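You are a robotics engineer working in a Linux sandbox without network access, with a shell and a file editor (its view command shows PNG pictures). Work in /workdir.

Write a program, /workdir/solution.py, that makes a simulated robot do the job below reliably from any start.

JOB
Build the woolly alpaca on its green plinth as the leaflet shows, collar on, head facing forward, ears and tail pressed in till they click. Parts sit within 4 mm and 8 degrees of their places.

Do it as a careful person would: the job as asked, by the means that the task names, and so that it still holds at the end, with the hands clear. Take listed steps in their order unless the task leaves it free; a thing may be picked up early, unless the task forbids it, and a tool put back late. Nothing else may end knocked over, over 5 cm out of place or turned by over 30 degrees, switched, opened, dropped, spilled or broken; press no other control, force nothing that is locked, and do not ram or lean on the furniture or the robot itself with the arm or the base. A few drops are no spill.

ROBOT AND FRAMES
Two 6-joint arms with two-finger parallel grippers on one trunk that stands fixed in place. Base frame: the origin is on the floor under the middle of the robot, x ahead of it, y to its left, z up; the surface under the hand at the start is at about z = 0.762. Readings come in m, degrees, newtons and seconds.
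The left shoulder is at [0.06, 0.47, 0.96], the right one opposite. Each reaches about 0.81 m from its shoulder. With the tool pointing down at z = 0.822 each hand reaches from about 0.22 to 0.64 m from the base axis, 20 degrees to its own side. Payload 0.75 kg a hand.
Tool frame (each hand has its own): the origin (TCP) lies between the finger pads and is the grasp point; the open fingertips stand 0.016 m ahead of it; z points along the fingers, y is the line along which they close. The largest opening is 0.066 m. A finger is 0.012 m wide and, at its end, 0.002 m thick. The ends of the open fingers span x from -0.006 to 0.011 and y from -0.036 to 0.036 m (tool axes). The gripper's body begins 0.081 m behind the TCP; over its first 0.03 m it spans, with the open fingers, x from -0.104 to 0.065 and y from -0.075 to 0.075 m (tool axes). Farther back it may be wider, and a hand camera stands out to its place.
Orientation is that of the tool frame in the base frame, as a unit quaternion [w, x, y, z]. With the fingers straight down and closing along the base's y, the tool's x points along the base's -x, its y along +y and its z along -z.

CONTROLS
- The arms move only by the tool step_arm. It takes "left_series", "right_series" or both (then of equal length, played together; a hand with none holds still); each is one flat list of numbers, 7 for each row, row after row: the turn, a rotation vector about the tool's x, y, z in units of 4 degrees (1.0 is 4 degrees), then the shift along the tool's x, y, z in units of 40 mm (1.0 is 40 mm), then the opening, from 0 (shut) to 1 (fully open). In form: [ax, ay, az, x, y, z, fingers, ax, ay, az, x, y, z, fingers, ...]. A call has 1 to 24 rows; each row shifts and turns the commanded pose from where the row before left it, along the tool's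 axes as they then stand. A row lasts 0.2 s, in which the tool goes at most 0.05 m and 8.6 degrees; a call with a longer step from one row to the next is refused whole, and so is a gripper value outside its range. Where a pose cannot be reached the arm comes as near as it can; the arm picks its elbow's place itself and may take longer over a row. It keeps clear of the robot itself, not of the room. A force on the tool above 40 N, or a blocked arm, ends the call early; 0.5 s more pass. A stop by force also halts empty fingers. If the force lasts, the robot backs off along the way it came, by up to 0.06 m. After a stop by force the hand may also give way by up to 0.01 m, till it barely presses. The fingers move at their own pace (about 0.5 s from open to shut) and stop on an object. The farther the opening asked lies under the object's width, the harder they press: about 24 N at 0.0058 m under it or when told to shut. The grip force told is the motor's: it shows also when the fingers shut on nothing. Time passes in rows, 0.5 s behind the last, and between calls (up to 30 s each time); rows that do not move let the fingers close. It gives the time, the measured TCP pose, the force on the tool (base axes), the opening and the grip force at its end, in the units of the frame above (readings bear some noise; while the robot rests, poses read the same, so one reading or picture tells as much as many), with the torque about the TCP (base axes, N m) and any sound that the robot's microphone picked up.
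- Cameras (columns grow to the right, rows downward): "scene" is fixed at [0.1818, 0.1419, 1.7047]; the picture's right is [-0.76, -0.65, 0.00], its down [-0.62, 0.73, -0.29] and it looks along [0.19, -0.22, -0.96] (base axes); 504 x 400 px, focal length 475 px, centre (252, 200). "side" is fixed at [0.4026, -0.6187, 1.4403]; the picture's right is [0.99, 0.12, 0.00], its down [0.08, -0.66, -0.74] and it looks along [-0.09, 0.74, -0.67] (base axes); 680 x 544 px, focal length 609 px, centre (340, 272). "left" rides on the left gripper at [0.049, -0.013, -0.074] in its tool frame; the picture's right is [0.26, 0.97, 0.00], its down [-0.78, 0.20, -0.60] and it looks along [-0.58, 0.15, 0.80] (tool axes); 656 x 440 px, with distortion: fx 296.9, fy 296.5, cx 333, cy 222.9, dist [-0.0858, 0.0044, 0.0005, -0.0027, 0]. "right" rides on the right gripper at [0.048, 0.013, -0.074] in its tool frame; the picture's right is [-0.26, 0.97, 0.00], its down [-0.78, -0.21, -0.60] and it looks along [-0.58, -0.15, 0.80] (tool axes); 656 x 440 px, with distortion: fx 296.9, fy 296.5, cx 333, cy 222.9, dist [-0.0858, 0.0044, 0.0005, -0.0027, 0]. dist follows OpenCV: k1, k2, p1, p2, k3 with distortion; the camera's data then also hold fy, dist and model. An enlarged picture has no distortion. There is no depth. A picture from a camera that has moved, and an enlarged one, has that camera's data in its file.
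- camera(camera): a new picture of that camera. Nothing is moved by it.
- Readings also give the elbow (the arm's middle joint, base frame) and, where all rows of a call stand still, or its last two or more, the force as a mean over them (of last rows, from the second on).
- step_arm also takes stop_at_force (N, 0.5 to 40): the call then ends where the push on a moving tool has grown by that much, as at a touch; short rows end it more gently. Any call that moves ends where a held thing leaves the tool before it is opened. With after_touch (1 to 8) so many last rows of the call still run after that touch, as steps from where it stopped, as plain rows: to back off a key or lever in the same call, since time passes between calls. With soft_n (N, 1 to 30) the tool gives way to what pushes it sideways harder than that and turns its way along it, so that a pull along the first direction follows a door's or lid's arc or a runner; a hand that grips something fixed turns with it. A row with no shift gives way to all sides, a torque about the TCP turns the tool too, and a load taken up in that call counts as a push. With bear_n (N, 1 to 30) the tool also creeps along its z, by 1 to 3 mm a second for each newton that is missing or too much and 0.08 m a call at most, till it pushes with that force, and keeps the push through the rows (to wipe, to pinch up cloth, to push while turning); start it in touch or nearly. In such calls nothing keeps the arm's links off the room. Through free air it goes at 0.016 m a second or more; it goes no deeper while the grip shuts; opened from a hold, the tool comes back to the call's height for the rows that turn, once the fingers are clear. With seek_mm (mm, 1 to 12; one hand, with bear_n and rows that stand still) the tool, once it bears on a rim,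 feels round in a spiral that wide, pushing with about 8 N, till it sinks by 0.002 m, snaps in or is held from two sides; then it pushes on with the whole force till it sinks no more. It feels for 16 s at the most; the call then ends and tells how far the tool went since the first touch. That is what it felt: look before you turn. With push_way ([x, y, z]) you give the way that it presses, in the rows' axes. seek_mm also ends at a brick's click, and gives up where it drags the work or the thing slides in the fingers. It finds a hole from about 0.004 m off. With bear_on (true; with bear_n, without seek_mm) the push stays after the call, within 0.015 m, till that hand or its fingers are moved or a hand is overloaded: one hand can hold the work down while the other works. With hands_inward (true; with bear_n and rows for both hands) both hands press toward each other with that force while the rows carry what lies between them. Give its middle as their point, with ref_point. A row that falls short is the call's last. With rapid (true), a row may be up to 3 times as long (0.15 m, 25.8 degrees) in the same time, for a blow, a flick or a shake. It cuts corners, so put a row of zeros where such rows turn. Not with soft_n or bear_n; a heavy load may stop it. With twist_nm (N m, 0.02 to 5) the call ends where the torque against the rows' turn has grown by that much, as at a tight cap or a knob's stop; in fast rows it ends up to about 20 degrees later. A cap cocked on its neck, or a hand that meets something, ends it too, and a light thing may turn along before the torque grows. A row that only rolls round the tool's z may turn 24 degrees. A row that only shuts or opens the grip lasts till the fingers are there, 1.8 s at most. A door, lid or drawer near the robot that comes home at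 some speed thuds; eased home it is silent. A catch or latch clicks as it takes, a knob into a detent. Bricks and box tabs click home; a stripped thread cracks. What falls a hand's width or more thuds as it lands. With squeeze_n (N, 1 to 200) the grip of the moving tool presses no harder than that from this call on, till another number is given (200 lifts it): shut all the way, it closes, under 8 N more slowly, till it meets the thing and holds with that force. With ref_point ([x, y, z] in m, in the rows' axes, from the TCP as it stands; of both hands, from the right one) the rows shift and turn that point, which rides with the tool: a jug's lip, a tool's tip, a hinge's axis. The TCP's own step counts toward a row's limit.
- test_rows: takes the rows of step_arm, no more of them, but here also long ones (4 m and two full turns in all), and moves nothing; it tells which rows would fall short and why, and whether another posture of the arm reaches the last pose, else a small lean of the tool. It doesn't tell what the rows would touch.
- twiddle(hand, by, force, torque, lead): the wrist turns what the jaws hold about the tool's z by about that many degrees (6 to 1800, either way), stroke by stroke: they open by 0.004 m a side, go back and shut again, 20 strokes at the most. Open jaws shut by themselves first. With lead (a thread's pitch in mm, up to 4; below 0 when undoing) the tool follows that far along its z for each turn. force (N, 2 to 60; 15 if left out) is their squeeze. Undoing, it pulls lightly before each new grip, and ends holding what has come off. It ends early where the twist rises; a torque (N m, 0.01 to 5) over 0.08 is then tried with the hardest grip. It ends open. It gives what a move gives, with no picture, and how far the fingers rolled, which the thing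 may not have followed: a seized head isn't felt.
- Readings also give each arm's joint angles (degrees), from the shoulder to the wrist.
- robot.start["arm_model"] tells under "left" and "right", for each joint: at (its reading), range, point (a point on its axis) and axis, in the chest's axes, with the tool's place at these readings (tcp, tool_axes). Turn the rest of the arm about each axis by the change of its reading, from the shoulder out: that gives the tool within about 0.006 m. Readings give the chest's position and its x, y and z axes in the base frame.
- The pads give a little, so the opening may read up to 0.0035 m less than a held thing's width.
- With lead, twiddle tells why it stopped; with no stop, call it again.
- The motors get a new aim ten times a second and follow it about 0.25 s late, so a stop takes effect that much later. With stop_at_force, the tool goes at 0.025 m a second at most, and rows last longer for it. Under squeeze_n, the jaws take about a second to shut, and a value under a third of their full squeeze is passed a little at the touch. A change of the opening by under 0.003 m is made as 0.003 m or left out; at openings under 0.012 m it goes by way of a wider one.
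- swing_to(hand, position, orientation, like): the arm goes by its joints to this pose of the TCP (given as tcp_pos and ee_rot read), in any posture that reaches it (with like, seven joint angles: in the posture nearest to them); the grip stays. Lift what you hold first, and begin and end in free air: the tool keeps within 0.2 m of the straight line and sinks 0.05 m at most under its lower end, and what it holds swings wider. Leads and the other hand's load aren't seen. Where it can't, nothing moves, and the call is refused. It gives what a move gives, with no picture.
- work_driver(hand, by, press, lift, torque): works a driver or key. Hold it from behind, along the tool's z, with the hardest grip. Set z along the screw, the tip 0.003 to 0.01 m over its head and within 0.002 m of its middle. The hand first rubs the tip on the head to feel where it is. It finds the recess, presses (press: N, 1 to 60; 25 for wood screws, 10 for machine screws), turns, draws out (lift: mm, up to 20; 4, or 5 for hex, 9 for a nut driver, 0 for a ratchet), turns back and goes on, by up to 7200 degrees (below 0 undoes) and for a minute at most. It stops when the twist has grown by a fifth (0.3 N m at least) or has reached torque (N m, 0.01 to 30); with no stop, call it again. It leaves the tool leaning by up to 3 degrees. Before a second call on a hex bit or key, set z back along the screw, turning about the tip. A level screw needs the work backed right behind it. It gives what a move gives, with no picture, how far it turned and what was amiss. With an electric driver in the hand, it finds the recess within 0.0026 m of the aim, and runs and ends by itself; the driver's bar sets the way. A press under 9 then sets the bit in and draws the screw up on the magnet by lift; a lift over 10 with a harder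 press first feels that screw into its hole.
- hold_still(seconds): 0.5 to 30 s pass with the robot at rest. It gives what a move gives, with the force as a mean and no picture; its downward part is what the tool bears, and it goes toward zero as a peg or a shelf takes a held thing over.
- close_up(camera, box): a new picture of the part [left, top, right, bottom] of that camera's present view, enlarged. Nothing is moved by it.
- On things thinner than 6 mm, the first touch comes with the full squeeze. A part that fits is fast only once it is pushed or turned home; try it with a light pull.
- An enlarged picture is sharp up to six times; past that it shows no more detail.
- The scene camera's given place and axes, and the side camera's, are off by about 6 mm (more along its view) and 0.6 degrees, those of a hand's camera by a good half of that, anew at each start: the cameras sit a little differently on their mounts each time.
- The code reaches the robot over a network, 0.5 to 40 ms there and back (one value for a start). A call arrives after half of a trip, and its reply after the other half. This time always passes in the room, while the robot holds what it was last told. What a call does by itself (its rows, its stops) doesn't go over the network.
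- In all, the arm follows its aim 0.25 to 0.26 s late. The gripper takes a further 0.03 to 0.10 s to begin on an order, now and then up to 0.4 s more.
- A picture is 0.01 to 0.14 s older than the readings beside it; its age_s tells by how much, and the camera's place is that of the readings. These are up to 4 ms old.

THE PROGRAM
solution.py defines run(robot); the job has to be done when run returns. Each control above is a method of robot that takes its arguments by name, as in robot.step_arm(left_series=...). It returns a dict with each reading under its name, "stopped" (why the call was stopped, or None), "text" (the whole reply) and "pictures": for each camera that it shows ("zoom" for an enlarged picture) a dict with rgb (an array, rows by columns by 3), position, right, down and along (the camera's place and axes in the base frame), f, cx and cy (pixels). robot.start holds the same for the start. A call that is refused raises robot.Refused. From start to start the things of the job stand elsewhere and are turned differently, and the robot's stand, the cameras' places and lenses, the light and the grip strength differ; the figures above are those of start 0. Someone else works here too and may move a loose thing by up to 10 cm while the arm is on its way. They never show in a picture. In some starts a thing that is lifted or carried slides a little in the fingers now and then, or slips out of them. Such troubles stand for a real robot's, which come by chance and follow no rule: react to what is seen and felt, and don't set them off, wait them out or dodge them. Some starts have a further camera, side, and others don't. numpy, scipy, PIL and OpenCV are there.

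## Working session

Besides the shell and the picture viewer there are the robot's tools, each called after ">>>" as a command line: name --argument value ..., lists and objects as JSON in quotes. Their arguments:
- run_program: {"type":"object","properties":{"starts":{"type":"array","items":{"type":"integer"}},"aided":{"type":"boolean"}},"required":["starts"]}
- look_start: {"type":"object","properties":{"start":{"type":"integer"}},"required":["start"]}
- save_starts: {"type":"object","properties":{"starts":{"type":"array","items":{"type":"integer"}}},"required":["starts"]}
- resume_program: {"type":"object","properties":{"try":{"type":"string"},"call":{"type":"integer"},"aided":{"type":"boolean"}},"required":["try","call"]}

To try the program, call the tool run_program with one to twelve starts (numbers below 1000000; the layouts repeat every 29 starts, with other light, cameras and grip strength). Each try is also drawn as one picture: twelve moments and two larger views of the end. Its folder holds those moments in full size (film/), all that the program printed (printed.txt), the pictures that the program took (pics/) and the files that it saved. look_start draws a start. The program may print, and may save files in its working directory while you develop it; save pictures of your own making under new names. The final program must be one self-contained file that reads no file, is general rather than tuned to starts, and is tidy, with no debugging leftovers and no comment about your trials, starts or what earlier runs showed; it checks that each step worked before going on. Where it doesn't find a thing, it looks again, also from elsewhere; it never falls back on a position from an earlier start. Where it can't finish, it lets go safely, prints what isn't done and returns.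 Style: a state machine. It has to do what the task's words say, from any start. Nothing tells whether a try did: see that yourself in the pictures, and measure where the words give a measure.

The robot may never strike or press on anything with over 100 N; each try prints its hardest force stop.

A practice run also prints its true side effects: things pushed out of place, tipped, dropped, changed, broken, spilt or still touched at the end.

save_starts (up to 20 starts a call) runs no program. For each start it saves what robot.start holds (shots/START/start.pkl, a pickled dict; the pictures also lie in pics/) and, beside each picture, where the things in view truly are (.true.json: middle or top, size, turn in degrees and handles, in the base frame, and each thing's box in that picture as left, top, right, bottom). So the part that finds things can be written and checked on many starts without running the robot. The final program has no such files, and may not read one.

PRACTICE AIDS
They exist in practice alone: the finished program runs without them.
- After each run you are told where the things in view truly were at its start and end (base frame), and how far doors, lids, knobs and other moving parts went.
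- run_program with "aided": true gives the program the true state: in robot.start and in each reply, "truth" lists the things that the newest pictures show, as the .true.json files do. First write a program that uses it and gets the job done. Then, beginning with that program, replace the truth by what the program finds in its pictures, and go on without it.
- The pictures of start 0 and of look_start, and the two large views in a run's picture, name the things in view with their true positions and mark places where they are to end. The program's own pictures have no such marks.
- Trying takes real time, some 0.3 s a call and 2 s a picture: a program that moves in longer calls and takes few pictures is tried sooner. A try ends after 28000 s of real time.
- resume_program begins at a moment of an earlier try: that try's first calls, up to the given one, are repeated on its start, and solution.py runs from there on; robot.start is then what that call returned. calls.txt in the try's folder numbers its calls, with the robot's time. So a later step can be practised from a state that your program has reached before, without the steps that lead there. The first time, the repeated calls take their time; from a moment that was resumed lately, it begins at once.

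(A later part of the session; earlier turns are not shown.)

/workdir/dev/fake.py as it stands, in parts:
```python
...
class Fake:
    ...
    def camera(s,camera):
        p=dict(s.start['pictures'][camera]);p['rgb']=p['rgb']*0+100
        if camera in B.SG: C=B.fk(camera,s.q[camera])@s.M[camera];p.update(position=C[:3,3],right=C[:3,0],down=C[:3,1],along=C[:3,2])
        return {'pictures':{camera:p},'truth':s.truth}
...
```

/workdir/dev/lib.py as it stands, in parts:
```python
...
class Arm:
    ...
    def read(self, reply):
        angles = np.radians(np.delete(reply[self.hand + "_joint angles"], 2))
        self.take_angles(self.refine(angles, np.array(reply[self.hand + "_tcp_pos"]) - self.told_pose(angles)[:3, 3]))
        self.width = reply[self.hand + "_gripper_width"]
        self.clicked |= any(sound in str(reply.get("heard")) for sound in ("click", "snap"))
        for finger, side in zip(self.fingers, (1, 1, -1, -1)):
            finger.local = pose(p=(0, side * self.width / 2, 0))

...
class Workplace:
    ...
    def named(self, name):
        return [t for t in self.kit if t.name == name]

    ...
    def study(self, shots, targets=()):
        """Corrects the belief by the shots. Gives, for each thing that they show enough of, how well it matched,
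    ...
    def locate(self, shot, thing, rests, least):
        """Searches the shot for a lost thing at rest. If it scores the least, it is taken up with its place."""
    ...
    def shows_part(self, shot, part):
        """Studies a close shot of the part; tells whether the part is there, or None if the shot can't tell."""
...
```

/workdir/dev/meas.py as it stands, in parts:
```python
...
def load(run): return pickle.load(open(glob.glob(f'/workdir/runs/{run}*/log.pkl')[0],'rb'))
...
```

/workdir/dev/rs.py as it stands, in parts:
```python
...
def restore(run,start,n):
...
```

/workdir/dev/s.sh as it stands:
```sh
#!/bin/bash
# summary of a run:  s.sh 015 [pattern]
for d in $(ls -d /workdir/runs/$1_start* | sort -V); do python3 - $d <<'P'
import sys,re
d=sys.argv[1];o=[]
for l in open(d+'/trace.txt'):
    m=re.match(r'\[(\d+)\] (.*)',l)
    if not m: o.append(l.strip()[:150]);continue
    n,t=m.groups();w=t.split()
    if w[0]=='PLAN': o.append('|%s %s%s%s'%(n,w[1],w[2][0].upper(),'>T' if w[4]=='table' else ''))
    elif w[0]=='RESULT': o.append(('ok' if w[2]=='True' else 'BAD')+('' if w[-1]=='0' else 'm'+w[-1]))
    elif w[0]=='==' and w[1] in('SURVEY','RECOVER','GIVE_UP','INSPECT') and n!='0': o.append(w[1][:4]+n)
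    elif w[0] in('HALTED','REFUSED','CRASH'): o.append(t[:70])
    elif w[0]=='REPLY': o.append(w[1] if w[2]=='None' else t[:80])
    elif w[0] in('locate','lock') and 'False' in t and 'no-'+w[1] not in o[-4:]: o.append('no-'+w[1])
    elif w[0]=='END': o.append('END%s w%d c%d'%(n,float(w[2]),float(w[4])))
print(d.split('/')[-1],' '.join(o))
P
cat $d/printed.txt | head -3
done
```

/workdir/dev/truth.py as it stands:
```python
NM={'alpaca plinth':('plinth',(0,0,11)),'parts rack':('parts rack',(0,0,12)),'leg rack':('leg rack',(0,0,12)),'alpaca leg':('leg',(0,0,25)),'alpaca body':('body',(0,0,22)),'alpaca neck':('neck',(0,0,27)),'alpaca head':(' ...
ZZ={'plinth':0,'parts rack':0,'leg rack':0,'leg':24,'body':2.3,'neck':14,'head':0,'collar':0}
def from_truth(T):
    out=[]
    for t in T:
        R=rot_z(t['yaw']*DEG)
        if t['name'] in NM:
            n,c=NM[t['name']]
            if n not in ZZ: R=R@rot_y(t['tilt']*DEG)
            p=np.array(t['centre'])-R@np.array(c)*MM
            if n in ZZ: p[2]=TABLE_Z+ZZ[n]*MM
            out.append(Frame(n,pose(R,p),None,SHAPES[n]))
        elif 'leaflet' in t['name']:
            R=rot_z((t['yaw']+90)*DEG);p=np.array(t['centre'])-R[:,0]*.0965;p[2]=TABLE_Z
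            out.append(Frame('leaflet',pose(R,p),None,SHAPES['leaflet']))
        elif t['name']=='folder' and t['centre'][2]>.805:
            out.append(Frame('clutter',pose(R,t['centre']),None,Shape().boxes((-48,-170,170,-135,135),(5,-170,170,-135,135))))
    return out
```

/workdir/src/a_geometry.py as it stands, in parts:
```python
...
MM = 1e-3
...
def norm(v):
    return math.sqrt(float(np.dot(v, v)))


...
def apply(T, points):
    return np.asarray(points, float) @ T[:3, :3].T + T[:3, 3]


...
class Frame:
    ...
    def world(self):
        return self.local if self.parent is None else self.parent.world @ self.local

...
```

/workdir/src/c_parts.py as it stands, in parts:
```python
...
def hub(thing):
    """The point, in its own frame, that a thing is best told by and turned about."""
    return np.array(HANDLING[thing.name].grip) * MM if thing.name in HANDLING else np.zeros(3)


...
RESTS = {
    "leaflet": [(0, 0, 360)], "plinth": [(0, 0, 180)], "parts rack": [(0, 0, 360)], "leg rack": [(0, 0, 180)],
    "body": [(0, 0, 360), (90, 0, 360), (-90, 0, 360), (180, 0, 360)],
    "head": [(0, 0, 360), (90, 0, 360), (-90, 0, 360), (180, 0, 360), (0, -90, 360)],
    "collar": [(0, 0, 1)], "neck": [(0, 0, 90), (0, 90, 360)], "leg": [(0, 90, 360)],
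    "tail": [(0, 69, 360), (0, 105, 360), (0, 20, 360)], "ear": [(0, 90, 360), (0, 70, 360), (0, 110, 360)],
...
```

View /workdir/m.png

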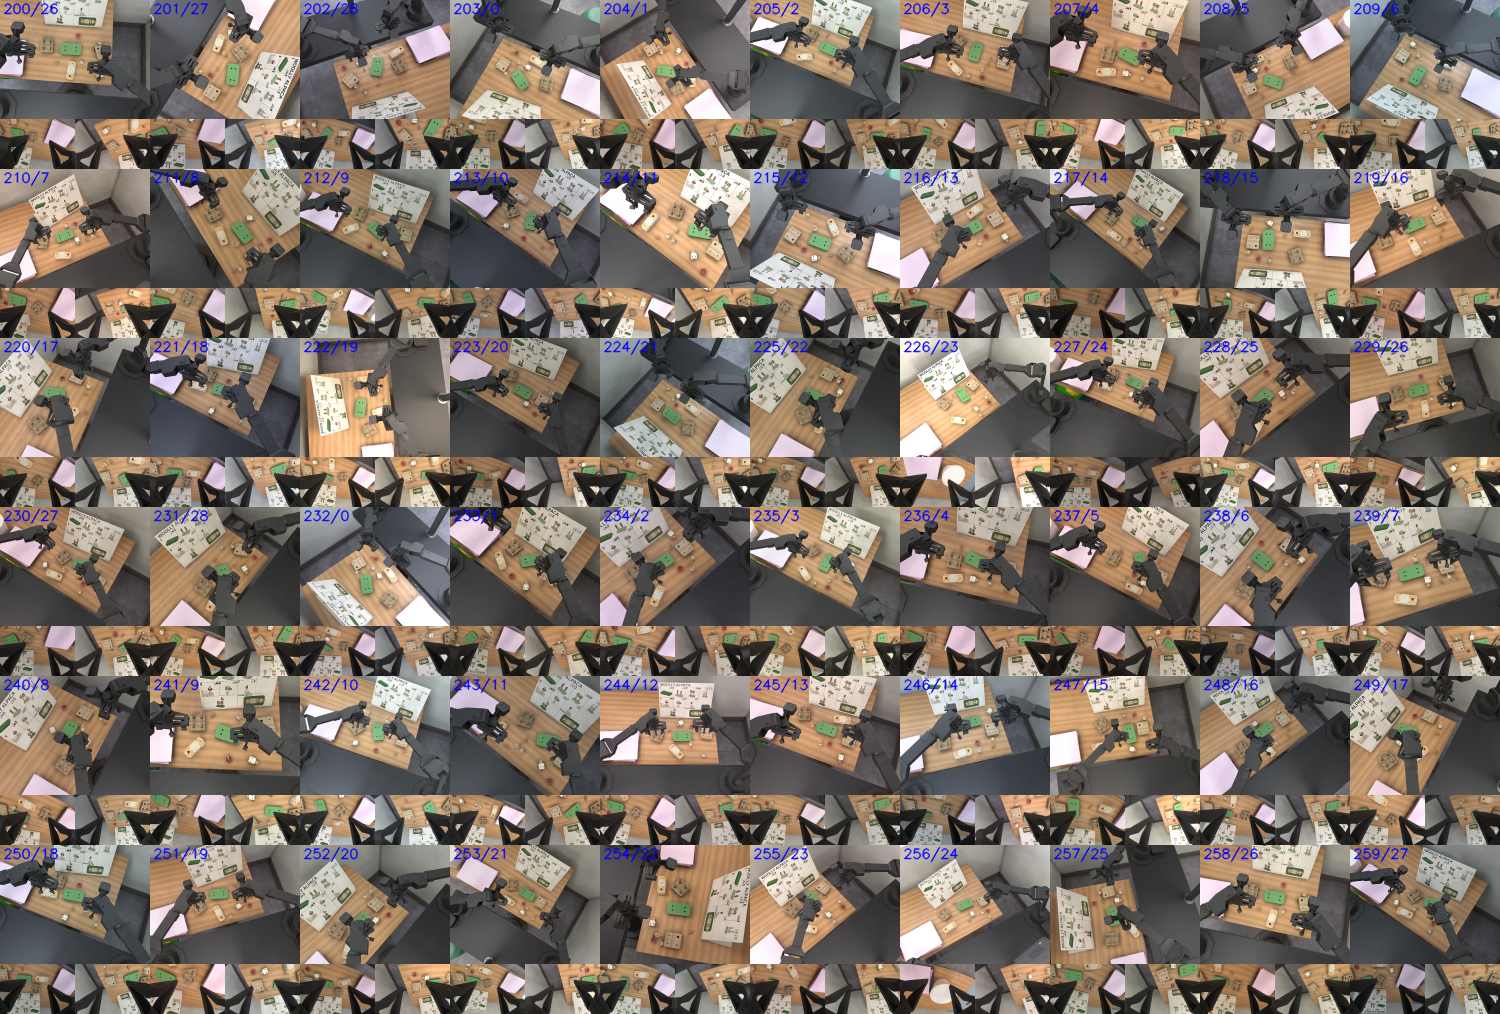

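```bash
cd /workdir && cat > dev/p2.py <<'E'
import sys
exec(open('/workdir/dev/rs.py').read())
run,start=int(sys.argv[1]),int(sys.argv[2])
for n in map(int,sys.argv[3:]):
    job,w,shots,t=restore(run,start,n)
    ear=[e for e in w.named('ear') if e in w.lost]
    if not ear or len(w.lost)>3: print(n,'skip');continue
    ear=ear[0]
    s=w.locate(shots[0],ear,RESTS['ear'],0.3)
    if ear in w.lost: print(n,'none');continue
    p=(apply(ear.world,hub(ear))/MM).round()
    sc=w.study(shots,[ear]).get(ear,-1)
    print(n,'%.2f'%s,p,'agree %.2f'%sc,w.shows_part(shots[0],ear),'dist %.2f'%norm(shots[0].camera.world[:3,3]-ear.world[:3,3]))
E
python3 dev/p2.py 22 107 41 43 45 47 49 51 53 55 57 59 61 63 65 67 578 580 584
```

```text
41 none
43 0.36 [512. 248. 774.] agree 0.44 False dist 0.26
45 0.35 [486. 194. 793.] agree 0.44 False dist 0.22
47 0.60 [462. -68. 768.] agree 0.65 True dist 0.25
49 0.58 [ 494. -179.  777.] agree 0.54 True dist 0.22
51 0.47 [531. 150. 774.] agree 0.48 False dist 0.21
53 0.47 [412.  57. 768.] agree 0.53 True dist 0.29
55 0.57 [ 346. -122.  775.] agree 0.61 True dist 0.27
57 0.34 [254. 213. 768.] agree 0.30 False dist 0.24
59 0.37 [252. 321. 768.] agree 0.30 False dist 0.24
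61 0.34 [ 635. -234.  768.] agree 0.59 False dist 0.37
63 0.61 [479. -75. 768.] agree 0.71 True dist 0.25
65 0.35 [ 257. -216.  768.] agree 0.33 False dist 0.21
67 0.47 [493. 167. 771.] agree 0.39 False dist 0.28
578 0.52 [250. -74. 768.] agree 0.60 True dist 0.96
580 0.45 [672.  14. 768.] agree 0.51 False dist 0.33
584 0.64 [465. -70. 768.] agree 0.60 True dist 0.25
```

```bash
cd /workdir && f() { awk -F'[][]' -v a=$2 -v b=$3 '$2>=a && $2<=b' runs/022_start$1/trace.txt | cut -c1-${4:-170}; }; f 100 560 572; echo; f 102 283 292; echo; f 104 247 345 | grep -v "  n \|travel\|settle" | head -70
```

```text
[560]   n None [ 0.7  0.7 -4.1] -> [ 0.6  1.  -0.5  0.2  0.3  0.1] F [2. 0. 1.]
[561]   n None [ 0.6  1.  -0.5] -> [ 1.2  0.8  4.1  0.4 -0.3  0.2] F [-6. -4.  1.]
[562]   n None [1.2 0.8 4.1] -> [ 1.5  0.4  1.5  0.1  0.1 -0.2] F [ 8.  4. -1.]
[563]   n None [1.5 0.4 1.5] -> [0.7 0.1 1.8 0.  0.2 0.1] F [-6. -3.  1.]
[563] settle True 4 [ 0.7  0.7 -4.1] -> [0.7 0.1 1.8 0.  0.2 0.1]
[564]   n 0 [ 0.7  0.1 -4. ] -> [-0.4 -0.5 -0.4  0.1  0.2  0.1] F [-6. -3. -0.]
[564] settle True 1 [ 0.7  0.1 -4.2] -> [-0.4 -0.5 -0.6  0.1  0.2  0.1]
[564] == TAKE
[565] grip 0.00 10.90
[566]   n 0 [0. 0. 5.] -> [-0.4 -0.4 -2.  -0.1  0.1 -0. ] F [ 2.  1. -2.] h -185.5
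[568] study [568] *ear=0.90 [-0.4 -0.1  0.7  0.  -0.  -0.2] 0.0s
[568] == CARRY
[569] HALTED out of reach
[569] == RECOVER
[570] grip 0.00 10.90
[571]   n 0 [0. 0. 6.] -> [-1.2 -0.8 -1.6 -0.2  0.3 -0.1] F [-1.  0. -2.] h -150.7
[572]   n 0 [-1.2 -0.8  4.4] -> [-1.6 -1.  -1.5 -0.3  0.4 -0.1] F [ 2.  2. -3.] h -145.0

[283]   n None [ 0.4 -0.5  2.2] -> [-0.3 -0.3  0.2 -0.6  0.2 -0.3] F [ 6. -5. -2.]
[283] settle True 2 [ 0.6 -0.4 -5. ] -> [-0.3 -0.3  0.2 -0.6  0.2 -0.3]
[284]   n 0 [-0.3 -0.3 -4. ] -> [-0.3  0.8  1.9 -0.3  0.2 -0.2] F [-4.  4.  2.]
[284] settle True 1 [-0.3 -0.3 -5.8] -> [-0.3  0.8  0.  -0.3  0.2 -0.2]
[284] == TAKE
[285] grip 0.00 22.40
[286]   n 0 [0. 0. 5.] -> [-0.8  0.7 -1.7 -0.   0.   0. ] F [ 2. -0. -3.] h -99.0
[288] study [288] *tail=0.53 [-0.5 -0.4  0.3 -0.5  0.1 -1.3] 0.3s
[288] == CARRY
[289] HALTED out of reach
[289] == RECOVER
[290] grip 0.00 22.40
[291]   n 0 [0. 0. 6.] -> [-1.1  1.3 -5.2  0.5  0.5 -0. ] F [ 3. -3. -2.] h -33.7
[292] == SURVEY

[247] study [246, 247] *plinth=0.94 *body=0.87 [ 0.1 -0.   0.   0.  -0.   0. ] [ 0.  -0.3 -0.7 -0.5 -0.   0.1] 0.2s
[247] RESULT body True [ 0.1  0.2 -0.7] 0.55 click False misses 0
[247] == CHOOSE
[247] == FORESEE
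[247] == CHOOSE
[247] PLAN tail right to tail [-46.   0.  44.] tilt 45 open 34 w 25 0.8s
[247] == REACH
[249] study [249] *tail=0.53 [-3.5  1.6 -1.2 10.4 20.6  0.6] 0.3s
[252] study [252] *tail=0.40 [-0.6  0.8 -1.9 -2.7  1.5 -1. ] 0.3s
[252] == RECOVER
[255] == SURVEY
[270] study [270] *plinth=0.97 *leg rack=0.92 *parts rack=0.76 *head=0.89 *collar=0.87 *neck=0.87 *tail=0.68 *ear=0.85 *ear=0.65 [-0.1 -0.1  0.  -0.   0.   0. ] [ 0.   0.
[270] == CHOOSE
[270] PLAN tail right to tail [-46.   0.  44.] tilt 38 open 39 w 25 0.4s
[270] == REACH
[273] study [273] *tail=0.41 [-1.5 -1.3 -0.7 -1.   9.5 -2.1] 0.3s
[273] == SURVEY
[288] study [288] *plinth=0.97 *leg rack=0.93 *parts rack=0.71 *head=0.90 *collar=0.87 *neck=0.85 *ear=0.85 *ear=0.66 [-0.  0.  0. -0.  0.  0.] [-0.   0.   0.   0.  -0.  
[288] socket tail False
[288] locate tail 3 0.49 False [ 432. -217.  801.] tilt 29
[290] study [290]  0.1s
[290] socket tail False
[290] locate tail 3 0.65 True [ 431. -217.  797.] tilt 19
[290] == CHOOSE
[290] PLAN tail right to tail [-46.   0.  44.] tilt 45 open 30 w 25 5.5s
[290] == REACH
[292] study [292] *tail=0.67 [ 1.  -2.9  2.3 -2.8  5.6  1.8] 0.4s
[295] study [295] *tail=0.68 [ 2.2 -3.4 -1.4 -4.7  1.5  1.1] 0.4s
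[296] == CHOOSE
[296] PLAN tail right to tail [-46.   0.  44.] tilt 30 open 30 w 25 5.3s
[296] == REACH
[299] study [299] *tail=0.58 [-4.6  3.2  1.7 -3.3 -6.5  1.5] 0.3s
[302] study [302] *tail=0.68 [  1.8  -1.7   2.1 -10.1 -16.9   1.9] 0.3s
[306] == TAKE
[307] grip 0.00 22.20
[310] study [310] *tail=0.49 [  3.7  -3.1   0.1 -13.3 -18.5   3. ] 0.3s
[310] == CARRY
[311] == ALIGN
[312] study [312] *tail=0.46 [  2.8  -0.1   0.4   0.9 -10.2   0.4] 0.4s
[313] == CARRY
[314] == ALIGN
[315] study [315] *tail=0.62 [ 1.6  2.4  0.   6.2 -2.6  2.3] 0.4s
[316] == CARRY
[317] == ALIGN
[318] study [318] *tail=0.63 [ 0.9 -0.   0.8  1.2 -4.9  0.5] 0.3s
[320] == INSERT
[321] == RELEASE
[322] grip 34.60 34.20
[325] == CHECK
[326] study [326] *tail=0.54 [ 0.3  3.6  1.2 -3.9 -2.7 -1.5] 0.3s
[326] == CHOOSE
[326] PLAN tail left to tail [-46.   0.  44.] tilt 45 open 47 w 25 0.5s
[326] == REACH
[329] study [329] *tail=0.28 [-2.3 -1.  -1.8 -3.7 -0.9 -1.5] 0.5s
[329] == SURVEY
[343] study [343] *plinth=0.97 *leg rack=0.92 *parts rack=0.75 *head=0.88 *collar=0.87 *neck=0.87 *ear=0.85 *ear=0.68 [-0.  0.  0. -0. -0.  0.] [ 0.1  0.1  0.  -0.   0.  
[343] socket tail False
[343] locate tail 3 0.66 True [387.  53. 774.] tilt 69
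[343] == CHOOSE
[343] PLAN tail left to tail [-46.   0.  44.] tilt 45 open 47 w 25 0.1s
[343] == REACH
[345] study [345] *tail=0.69 [ 0.2 -0.4  0.1 -0.1  0.4 -0.5] 0.3s
```

```bash
cd /workdir && f() { awk -F'[][]' -v a=$2 -v b=$3 '$2>=a && $2<=b' runs/022_start$1/trace.txt | cut -c1-${4:-150}; }; f 105 525 650 | grep -v "travel\|settle" | awk '!/  n None/' | head -120
```

```text
[526] study [525, 526] tail=0.55 *ear=0.86 [-0.   0.1  0.  -0.  -0.   0. ] [ 0.1  0.6 -0.4 -0.3  0.3 -0. ] 0.1s
[530] study [529, 530] *ear=0.88 [-0.   0.1  0.  -0.   0.   0. ] [-0.   0.1  0.   0.1 -0.1  0. ] 0.0s
[531] == INSERT
[532]   n 0.01 [ 0.3 -0.2 -2.2] -> [ 0.1 -0.1  0.7 -0.1  0.3  0.3] F [-2. -3. -0.] h 10.1
[533]   n 0.01 [ 0.1 -0.1 -2.2] -> [-0.1 -0.6 -0.9 -0.1  0.4  0.2] F [-1. -1.  1.] h 8.8
[534]   n 0.01 [-0.1 -0.6 -2.2] -> [ 0.2 -0.7  1.4  0.2  0.1  0.3] F [-3. -4. -1.] h 5.2
[535]   n 0.01 [ 0.2 -0.7 -2.2] -> [-0.6 -0.1  0.2 -0.1  0.1  0.6] F [ 4.  4. -1.] h 2.8
[536]   n 0.01 [-0.6 -0.1 -3.8] -> [-0.3 -1.1 -2.6 -0.8  0.4  0.6] F [1. 1. 3.] h 1.6
[537]   n 0.01 [-0.3 -1.1 -2.6] -> [-0.4 -0.4 -2.6 -0.4  0.3  0.7] F [-3. -4.  0.] h 1.6
[538]   n 0.81 [-0.4 -0.4 -2.6] -> [-0.1 -0.7 -2.5 -0.4  0.2  0.7] F [-0. -2.  4.] h 1.5
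[539]   n 1.61 [-0.1 -0.7 -2.5] -> [-1.1 -1.9 -2.6 -0.2 -0.1  0.8] F [-3. -3.  4.] h 1.6
[539] == PRESS
[540] grip 22.40 22.60
[541]   n 0 [0. 0. 8.] -> [-0.5  0.1  1.4 -0.3  0.3 -0.1] F [ 1.  1. -2.] h 6.4
[542]   n 0 [-0.5  0.1  3.8] -> [-0.1  0.4  1.8  0.  -0.  -0.2] F [-0.  2. -3.] h 8.4
[543]   n 0 [-0.1  0.4  1.8] -> [ 0.1  0.4  1.4  0.1 -0.1 -0.3] F [ 1.  3. -1.] h 8.8
[544]   n 0 [0.1 0.4 1.4] -> [-1.  -0.7 -0.6 -0.4  0.3 -0.4] F [ 1.  0. -1.] h 10.7
[545]   n 0 [1.8 4.3 1.4] -> [-0.2  0.1  0.6 -0.1 -0.1 -0.4] F [-4. -4. -1.] h 11.6
[546] grip 0.00 0.00
[547]   n 0 [0. 0. 6.] -> [-1.   0.3  0.5  0.3  0.1 -0. ] F [ 0.  0. -3.] h 18.0
[548] grip 22.40 22.00
[549]   n 0 [ -1.3  -1.3 -10.8] -> [-0.8  0.  -0.9 -0.5 -0.4 -0.4] F [ 0. -0.  2.] h 10.0
[550]   n 0 [-0.8  0.  -0.9] -> [-3.3  1.2  0.1  0.2  0.   0.1] F [-3. -4. -0.] h 9.0
[551]   n 0 [-3.3  1.2  0.1] -> [-1.1 -0.6 -0.6 -0.   0.   0.1] F [4. 5. 0.] h 9.7
[552]   n 0 [-1.1 -0.6 -0.6] -> [-1.  -0.5  0.3 -0.  -0.1 -0. ] F [0. 0. 0.] h 8.9
[553]   n 0 [-1.  -0.5  0.3] -> [-1.2 -0.8 -0.2 -0.3 -0.2  0. ] F [ 4.  6. -0.] h 9.4
[554] grip 0.00 0.00
[555]   n 0 [0. 0. 6.] -> [-1.5 -1.7 -1.  -0.2  0.2  0. ] F [-0. -0. -3.] h 24.0
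[556] grip 22.40 22.00
[557]   n 0 [-2.8 -3.   0. ] -> [-0.2 -1.4 -2.5 -0.3 -0.1 -0.6] F [ 1.  1. -3.] h 28.8
[558]   n 0 [ -0.2  -1.4 -12. ] -> [-1.3 -1.4  0.7 -0.3 -0.  -0.4] F [ 2. -1.  2.] h 16.1
[559]   n 0 [ -1.3  -1.4 -12. ] -> [-0.8 -1.8  3.5 -0.2 -0.1 -0.6] F [2. 0. 1.] h 0.6
[560]   n 0 [-0.8 -1.8  1. ] -> [-0.5 -0.4  2.9  0.1 -0.5 -0.6] F [ 3.  4. -1.] h -1.3
[561]   n 0 [-0.5 -0.4  2.9] -> [-1.9  0.8 -0.  -0.2 -0.5 -0.3] F [ 4.  6. -1.] h 1.6
[562]   n 0 [-1.9  0.8 -0. ] -> [-2.7  0.7 -0.8 -0.1  0.2  0.2] F [ 3.  3. -1.] h 2.4
[563]   n 0 [-2.7  0.7 -0.8] -> [-0.2  0.  -0.1  0.1 -0.3 -0.3] F [-3. -3. -1.] h 1.7
[564] grip 0.00 10.70
[565]   n 6 [-1.1 -1.9 -1. ] -> [-0.3 -0.   1.3  0.1 -0.2  0.8] F [3. 5. 5.] h -0.7
[566]   n 11 [-0.3 -0.  -1. ] -> [ 0.8 -0.4 -0.4  0.3 -0.1  0.2] F [ 0.  3. 10.] h -1.3
[567]   n 15 [ 0.8 -0.4 -1. ] -> [ 1.3  1.7  1.4  0.9 -0.2  0.5] F [ 1.  2. 13.] h -3.7
[568]   n 18 [ 1.3  1.7 -1. ] -> [ 2.3  1.3  2.3  0.7 -0.1  0.3] F [ 1.  2. 21.] h -7.0
[569]   n 21 [ 2.3  1.3 -1. ] -> [ 2.1 -0.  -0.6  0.2  0.3 -0.2] F [ 2.  2. 27.] h -7.3
[570]   n 24 [ 2.1 -0.  -1. ] -> [ 1.5  0.3 -1.1  0.1  0.3  0.5] F [-0. -0. 25.] h -7.2
[571]   n 27 [ 1.5  0.3 -1. ] -> [ 2.4  0.3 -0.6  0.4 -0.  -0.4] F [-1. -2. 30.] h -7.7
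[572]   n 30 [ 2.4  0.3 -1. ] -> [ 1.3  0.5 -1.   0.2  0.4 -0.1] F [-1.  0. 33.] h -7.6
[573]   n 0 [1.3 0.5 0. ] -> [-1.8 -2.1 -0.9 -0.2 -0.1  0.8] F [-2. -4.  4.] h -6.7
[573] == RELEASE
[574] grip 22.40 22.90
[575]   n 0 [0. 0. 7.] -> [-2.6 -2.  -1.4 -0.4  0.2  0. ] F [ 1.  1. -3.]
[576]   n 0 [-2.6 -2.   5.6] -> [-1.8 -2.9 -3.9 -0.3  0.2 -0.5] F [ 1.  1. -3.]
[577] == CHECK
[579] study [578, 579] *ear=0.95 [-0.1  0.3  0.   0.  -0.   0.2] [-0.1  0.3  1.6  1.   0.5  0.3] 0.1s
[579] RESULT ear False [ 0.1 -0.1  1.5] 1.09 click False misses 0
[579] == CHOOSE
[579] PLAN ear left to ear [-5. 10. 32.] tilt 75 open 34 w 12 0.1s
[579] == REACH
[582] study [582] *ear=0.90 [-0.  -0.1 -0.   0.   0.  -0. ] [ 0.  -0.2 -0.1 -0.   0.1 -0. ] 0.0s
[586] study [586] *ear=0.91 [-0. -0.  0. -0. -0. -0.] [ 0.1  0.1 -0.1  0.  -0.1 -0.1] 0.0s
[588]   n 0 [ 0.5  0.7 -4. ] -> [ 0.7  0.4  1.2 -0.5 -0.3  0.1] F [-1.  2.  1.]
[588] == TAKE
[589] grip 0.00 11.00
[589] == INSERT
[590]   n 0.01 [ 1.   0.9 -2.4] -> [ 0.8  1.6 -2.3  0.3  0.4 -0.1] F [-1. -1.  3.] h 1.3
[591]   n 0.81 [ 0.8  1.6 -2.3] -> [ 0.8  1.3 -2.1  0.1  0.4  0.1] F [ 1. -0.  2.] h 1.1
[592]   n 1.61 [ 0.8  1.3 -2.1] -> [ 1.   1.  -2.   0.1  0.1  0.2] F [-0. -1.  3.] h 1.0
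[592] == PRESS
[593] grip 22.40 22.00
[594]   n 0 [0. 0. 8.] -> [ 0.5 -0.   0.4 -0.2 -0.3  0. ] F [ 1. -1. -3.] h 7.6
[595]   n 0 [ 0.5 -0.   3.7] -> [ 0.5 -0.3 -0.5  0.3 -0.  -0.1] F [ 2. -2. -2.] h 11.8
[596]   n 0 [ 1.  -0.5  1.5] -> [ 0.5 -0.5  0.6  0.3  0.   0. ] F [-1. -0. -0.] h 12.7
[597] grip 0.00 8.70
[598]   n 6 [ 1.  1. -1.] -> [ 1.7  0.2  0.4 -0.1 -0.   0.2] F [ 1. -1.  5.] h -0.4
[599]   n 11 [ 1.7  0.2 -1. ] -> [ 2.2  0.2 -0.5 -0.1  0.3  0.4] F [-0. -1. 14.] h -0.9
[600] REPLY snap None
[600]   n 15 [ 2.2  0.2 -1. ] -> [ 2.2 -0.6  0.1  0.3  0.2  0.2] F [ 0. -1. 16.] h -1.9
[601]   n 0 [ 2.2 -0.6  0. ] -> [-0.6  1.3 -0.3 -0.   0.1 -0.1] F [-2.  3.  4.] h -1.6
[601] == RELEASE
[602] grip 22.40 22.60
[603]   n 0 [0. 0. 7.] -> [-0.4  0.6  2.8 -0.3 -0.2  0.1] F [-1. -1. -2.]
[604]   n 0 [-0.4  0.6  7. ] -> [ 0.2 -0.1  0.7  0.1  0.1  0. ] F [ 1. -2. -3.]
[605]   n 0 [ 0.2 -0.1  3.5] -> [ 0.6  0.2 -0.1  0.1 -0.1  0.1] F [ 0. -1. -2.]
[606] == CHECK
[607] study [607] *ear=0.92 [-0.5  0.8  0.   0.  -0.   0.3] [-0.7  0.8  0.5  0.1 -0.1  0.3] 0.0s
[607] RESULT ear True [ 0.  -0.   0.4] 0.14 click True misses 0
[607] == CHOOSE
[607] PLAN ear left to ear [ -5. -10.  32.] tilt -90 open 34 w 12 0.7s
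[607] == REACH
[610] study [610] *ear=0.68 [-0.4 -0.1  0.   0.  -0.  -1.1] 0.3s
[610] study [610] *ear=0.69 [-0.1 -0.   0.   0.   0.  -0. ] 0.2s
[610] study [610] *ear=0.51 [-5.4 -3.   0.   0.   0.  -1. ] 0.2s
[614] study [614] *ear=0.77 [ 0.3  0.1  0.   0.   0.  -0.7] 0.1s
[616]   n 0 [-0.4  0.7 -4. ] -> [ 1.  -1.2  2.6 -0.3 -0.2 -0. ] F [-3.  6.  1.]
[617]   n 0 [ 1.  -1.2  0.2] -> [-1.   3.2  0.5  0.7  0.4  0. ] F [0. 1. 1.]
[618]   n 0 [-1.   3.2  0.5] -> [ 1.1 -0.6  1.2 -0.1 -0.   0.1] F [ 4. -6. -2.]
[619]   n 0 [ 1.1 -0.6  1.2] -> [ 1.1 -1.5  1.1 -0.4  0.3  0.1] F [ 0. -2.  3.]
[619] == TAKE
[620] grip 0.00 11.00
[621]   n 0 [0. 0. 5.] -> [ 0.4  0.7 -2.1  0.2  0.1  0.1] F [ 3. -4. -2.] h -185.3
[623] study [623] *ear=0.82 [ 0.8  0.6  1.7 -0.1  0.2 -0.5] 0.0s
[623] == CARRY
[624] == ALIGN
[625] study [625] *ear=0.90 [-0.1  0.1  0.1  0.7  0.   0.1] 0.0s
[637] == INSERT
[638]   n 0.01 [-0.6 -0.3 -2.2] -> [-0.8  2.8 -2.   1.   0.2 -0.2] F [ 1. -0.  1.] h 4.6
[639]   n 0.81 [-0.8  2.8 -2.2] -> [ 0.6 -0.2  0.8  0.1 -0.3 -0.2] F [-3.  4.  2.] h 1.5
[640]   n 0.01 [ 0.6 -0.2 -2.2] -> [-0.2  1.  -2.4  0.3 -0.   0.1] F [-1.  3.  5.] h 1.7
[641]   n 0.81 [-0.2  1.  -2.2] -> [-0.2  1.1 -2.2  0.3 -0.   0.1] F [-1.  1.  7.] h 1.7
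[642]   n 1.61 [-0.2  1.1 -2.2] -> [-0.3  1.1 -2.2  0.3 -0.   0.1] F [0. 1. 9.] h 1.7
[642] == RELEASE
[643] grip 22.40 22.00
[644]   n 0 [0. 0. 7.] -> [-1.2  1.5 -2.8  0.2  0.2  0.1] F [ 3. -7. -1.]
[645]   n 0 [-1.2  1.5  4.2] -> [ 1.2 -3.   1.6 -0.6 -0.2 -0.2] F [ 1. -1. -2.]
[646]   n 0 [ 1.2 -3.   1.6] -> [-1.4  1.5 -2.3  0.3  0.2 -0.2] F [ 2. -3. -3.]
[647] == CHECK
[648] study [648] *ear=0.71 [-1.1 -2.1  0.   0.   0.  -0.5] 0.2s
[648] == CHOOSE
[648] PLAN ear right to ear [ -5. -10.  32.] tilt 75 open 34 w 12 0.8s
[648] == REACH
```

```bash
cd /workdir && python3 - <<'E'
import pickle,glob
for d in sorted(glob.glob('runs/02[0-2]_start*')):
    try: L=pickle.load(open(d+'/log.pkl','rb'))
    except Exception as e: continue
    for i,(n,k,r) in enumerate(L):
        ks=[x for x in r if 'out of reach' in x]
        if ks:
            h=list(k)[0].split('_')[0]
            print(d,i+1,h,len(k[h+'_series'])//7,ks,[r[x] for x in ks],L[i-1][2].get(h+'_joint angles'),r[h+'_joint angles'])
E
```

```text
runs/020_start25 227 right 18 ['right hand out of reach, approached as far as the arm can'] ["row 5 (row 5: the arm can't take that pose from this posture; short by 0.013 m and 1.0 degrees)"] [69.4, 10.5, 0.0, 129.4, 62.9, -29.2, -39.5] [51.6, 0.2, 0.0, 126.7, 57.5, -0.7, -41.9]
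runs/022_start100 569 left 10 ['left hand out of reach, approached as far as the arm can'] ["row 4 (row 4: the arm can't take that pose from this posture; short by 0.009 m and 3.0 degrees)"] None [46.9, 8.1, 0.0, 105.3, 16.4, -0.3, -16.8]
runs/022_start102 289 right 16 ['right hand out of reach, approached as far as the arm can'] ["row 4 (row 4: the arm can't take that pose from this posture; short by 0.008 m and 1.0 degrees)"] None [45.3, 15.3, 0.0, 115.7, -28.7, -1.0, 15.2]
```

```bash
cd /workdir && cat dev/dry.py dev/truth.py; head -30 dev/meas.py; grep -h "miss\|SURV" /dev/null; for r in 018 019 020 021 022; do bash dev/s.sh $r | grep -o "[a-z]*[LR]\(>T\)\? SURV[0-9]*" | tr '\n' ';'; done
```

```text
exec(open('/workdir/dev/rs.py').read())
def truth_of(n):
    T={}
    for c in ('scene','side','left','right'):
        f=f'/workdir/shots/{n}/pics/000_{c}.true.json'
        if os.path.exists(f):
            d=json.load(open(f));d=d if isinstance(d,list) else d.get('things',d)
            for t in d: T[t['name'],tuple(t['centre'])]=t
    return list(T.values())
def world(n):
    job=Job(R0(n));w=job.place;fr=from_truth(truth_of(n));used=set()
    for t in w.kit:
        if t.name=='leg': w.lost.discard(t);continue
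        f=[f for f in fr if f.name==t.name and f not in used]
        if not f: print('missing',t.name);continue
        used.add(f[0]);t.local=f[0].local;w.lost.discard(t)
    w.clutter=[f for f in fr if f.name=='clutter']
    for a in w.arms: a.set_angles(PARKED)
    w.calibrated=set(w.arms)
    return job,w
def dry(job,each=None):
    w=job.place;state=State.CHOOSE;out=[];t0=time.process_time()
    for k in range(200):
        if state is State.CHOOSE: state=job.choose()
        elif state is State.FORESEE: state=job.foresee();out.append('F') if state is State.REACH else 0
        elif state is State.EXAMINE: job.tries[job.part,'examined']+=1;state=State.CHOOSE;out.append('X')
        elif state is State.SURVEY: state=State.CHOOSE;out.append('S')
        elif state is State.REACH:
            p,s=job.part,job.setting;h=job.grasp.hold
            P=job.planner(p);c=P.try_grasp(job.arm,h,job.grasp.angles)[0]
            out.append('%s:%s%s%s%s'%(p.name,job.arm.hand[0],'>T' if s.seat.base is TABLE else '','(end)' if h.width==40 else '','[%.1f]'%c if c>1 else ''))
            if s.seat.base is TABLE: p.parent,p.local=None,seat_pose(s.seat,s.turn)
            else: p.parent,p.local=s.seat.base,s.seat.local;job.seated[p]=s.seat
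            if each: each(job,out)
            state=State.CHOOSE
        else: break
    return state,out,time.process_time()-t0
if __name__=='__main__' and len(sys.argv)>1:
    for n in map(int,sys.argv[1:]):
        job,w=world(n);s,o,t=dry(job);print(n,s.name,' '.join(o),'%.0fs'%t,flush=True)
NM={'alpaca plinth':('plinth',(0,0,11)),'parts rack':('parts rack',(0,0,12)),'leg rack':('leg rack',(0,0,12)),'alpaca leg':('leg',(0,0,25)),'alpaca body':('body',(0,0,22)),'alpaca neck':('neck',(0,0,27)),'alpaca head':('head',(10,0,16)),'beaded collar':('collar',(0,0,5.5)),'alpaca ear':('ear',(0,0,10)),'pompom tail':('tail',(0,0,8))}
ZZ={'plinth':0,'parts rack':0,'leg rack':0,'leg':24,'body':2.3,'neck':14,'head':0,'collar':0}
def from_truth(T):
    out=[]
    for t in T:
        R=rot_z(t['yaw']*DEG)
        if t['name'] in NM:
            n,c=NM[t['name']]
            if n not in ZZ: R=R@rot_y(t['tilt']*DEG)
            p=np.array(t['centre'])-R@np.array(c)*MM
            if n in ZZ: p[2]=TABLE_Z+ZZ[n]*MM
            out.append(Frame(n,pose(R,p),None,SHAPES[n]))
        elif 'leaflet' in t['name']:
            R=rot_z((t['yaw']+90)*DEG);p=np.array(t['centre'])-R[:,0]*.0965;p[2]=TABLE_Z
            out.append(Frame('leaflet',pose(R,p),None,SHAPES['leaflet']))
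        elif t['name']=='folder' and t['centre'][2]>.805:
            out.append(Frame('clutter',pose(R,t['centre']),None,Shape().boxes((-48,-170,170,-135,135),(5,-170,170,-135,135))))
    return out
import sys,pickle,glob;sys.path+=["/workdir","/workdir/dev"]
exec(compile(''.join(open(f).read() for f in sorted(glob.glob('/workdir/src/*.py'))),'/workdir/dev/lib.py','exec'))
np.set_printoptions(precision=2,suppress=True,linewidth=200)
def camT(p):
    R=np.array([p['right'],p['down'],p['along']]).T;U,_,V=np.linalg.svd(R);return pose(U@V,p['position'])
def load(run): return pickle.load(open(glob.glob(f'/workdir/runs/{run}*/log.pkl')[0],'rb'))
def overlay(shot,things,blockers,sc=2,crop=True,matches=None):
    im=cv2.resize(shot.rgb[:,:,::-1],None,fx=sc,fy=sc,interpolation=cv2.INTER_CUBIC).copy();U=[]
    for t in things:
        s=edge_samples(shot,t,Solids(blockers),3,600)
        if not len(s.points): continue
        u,_,n=shot.normals(apply(t.world,s.points),s.tangents@t.world[:3,:3].T);u=(u+.5)*sc-.5;U.append(u)
        for a,b,c in zip(u,n,s.cues):
            cv2.circle(im,tuple(int(x*16) for x in a),10,[(255,255,0),(255,0,255),(0,255,255)][c],-1,cv2.LINE_AA,4)
    if crop and U:
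        U=np.vstack(U);lo=np.maximum(U.min(0)-25,0).astype(int);hi=(U.max(0)+25).astype(int);im=im[lo[1]:hi[1],lo[0]:hi[0]]
    return im
def sheet(ims,cols,w=500,h=400,out='/workdir/m.png',labels=None):
    T=[]
    for k,i in enumerate(ims):
        s=min(w/i.shape[1],h/i.shape[0]);i=cv2.resize(i,None,fx=s,fy=s,interpolation=cv2.INTER_AREA if s<1 else cv2.INTER_CUBIC)[:h,:w]
        t=np.zeros((h,w,3),np.uint8);t[:i.shape[0],:i.shape[1]]=i
        if labels: cv2.putText(t,str(labels[k]),(3,13),0,0.45,(0,255,255),1,cv2.LINE_AA)
        T.append(t)
    while len(T)%cols:T.append(T[0]*0)
    cv2.imwrite(out,np.vstack([np.hstack(T[r:r+cols]) for r in range(0,len(T),cols)]))
import os,json
if os.path.exists('/workdir/m.png'): os.remove('/workdir/m.png')
def loadpic(run,k):
    f=glob.glob(f'/workdir/runs/{run}*/pics/{k:03d}_*.png')[0];p={a:np.array(b) if isinstance(b,list) else b for a,b in json.load(open(f[:-3]+'json')).items()};p['rgb']=cv2.imread(f)[:,:,::-1];return p
headR SURV378;earR SURV698;earR SURV442;earR>T SURV510;earR>T SURV529;earR>T SURV547;earR>T SURV565;earR>T SURV583;earR SURV492;earR SURV467;earR SURV486;tailR SURV300;tailR SURV319;earR SURV511;earL SURV492;bodyL SURV261;bodyL SURV275;earR>T SURV505;earL SURV524;earL SURV633;bodyL SURV225;headR SURV374;earL>T SURV561;earR>T SURV76;headL SURV434;bodyR SURV257;tailR SURV273;tailL SURV329;collarR>T SURV77;
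```

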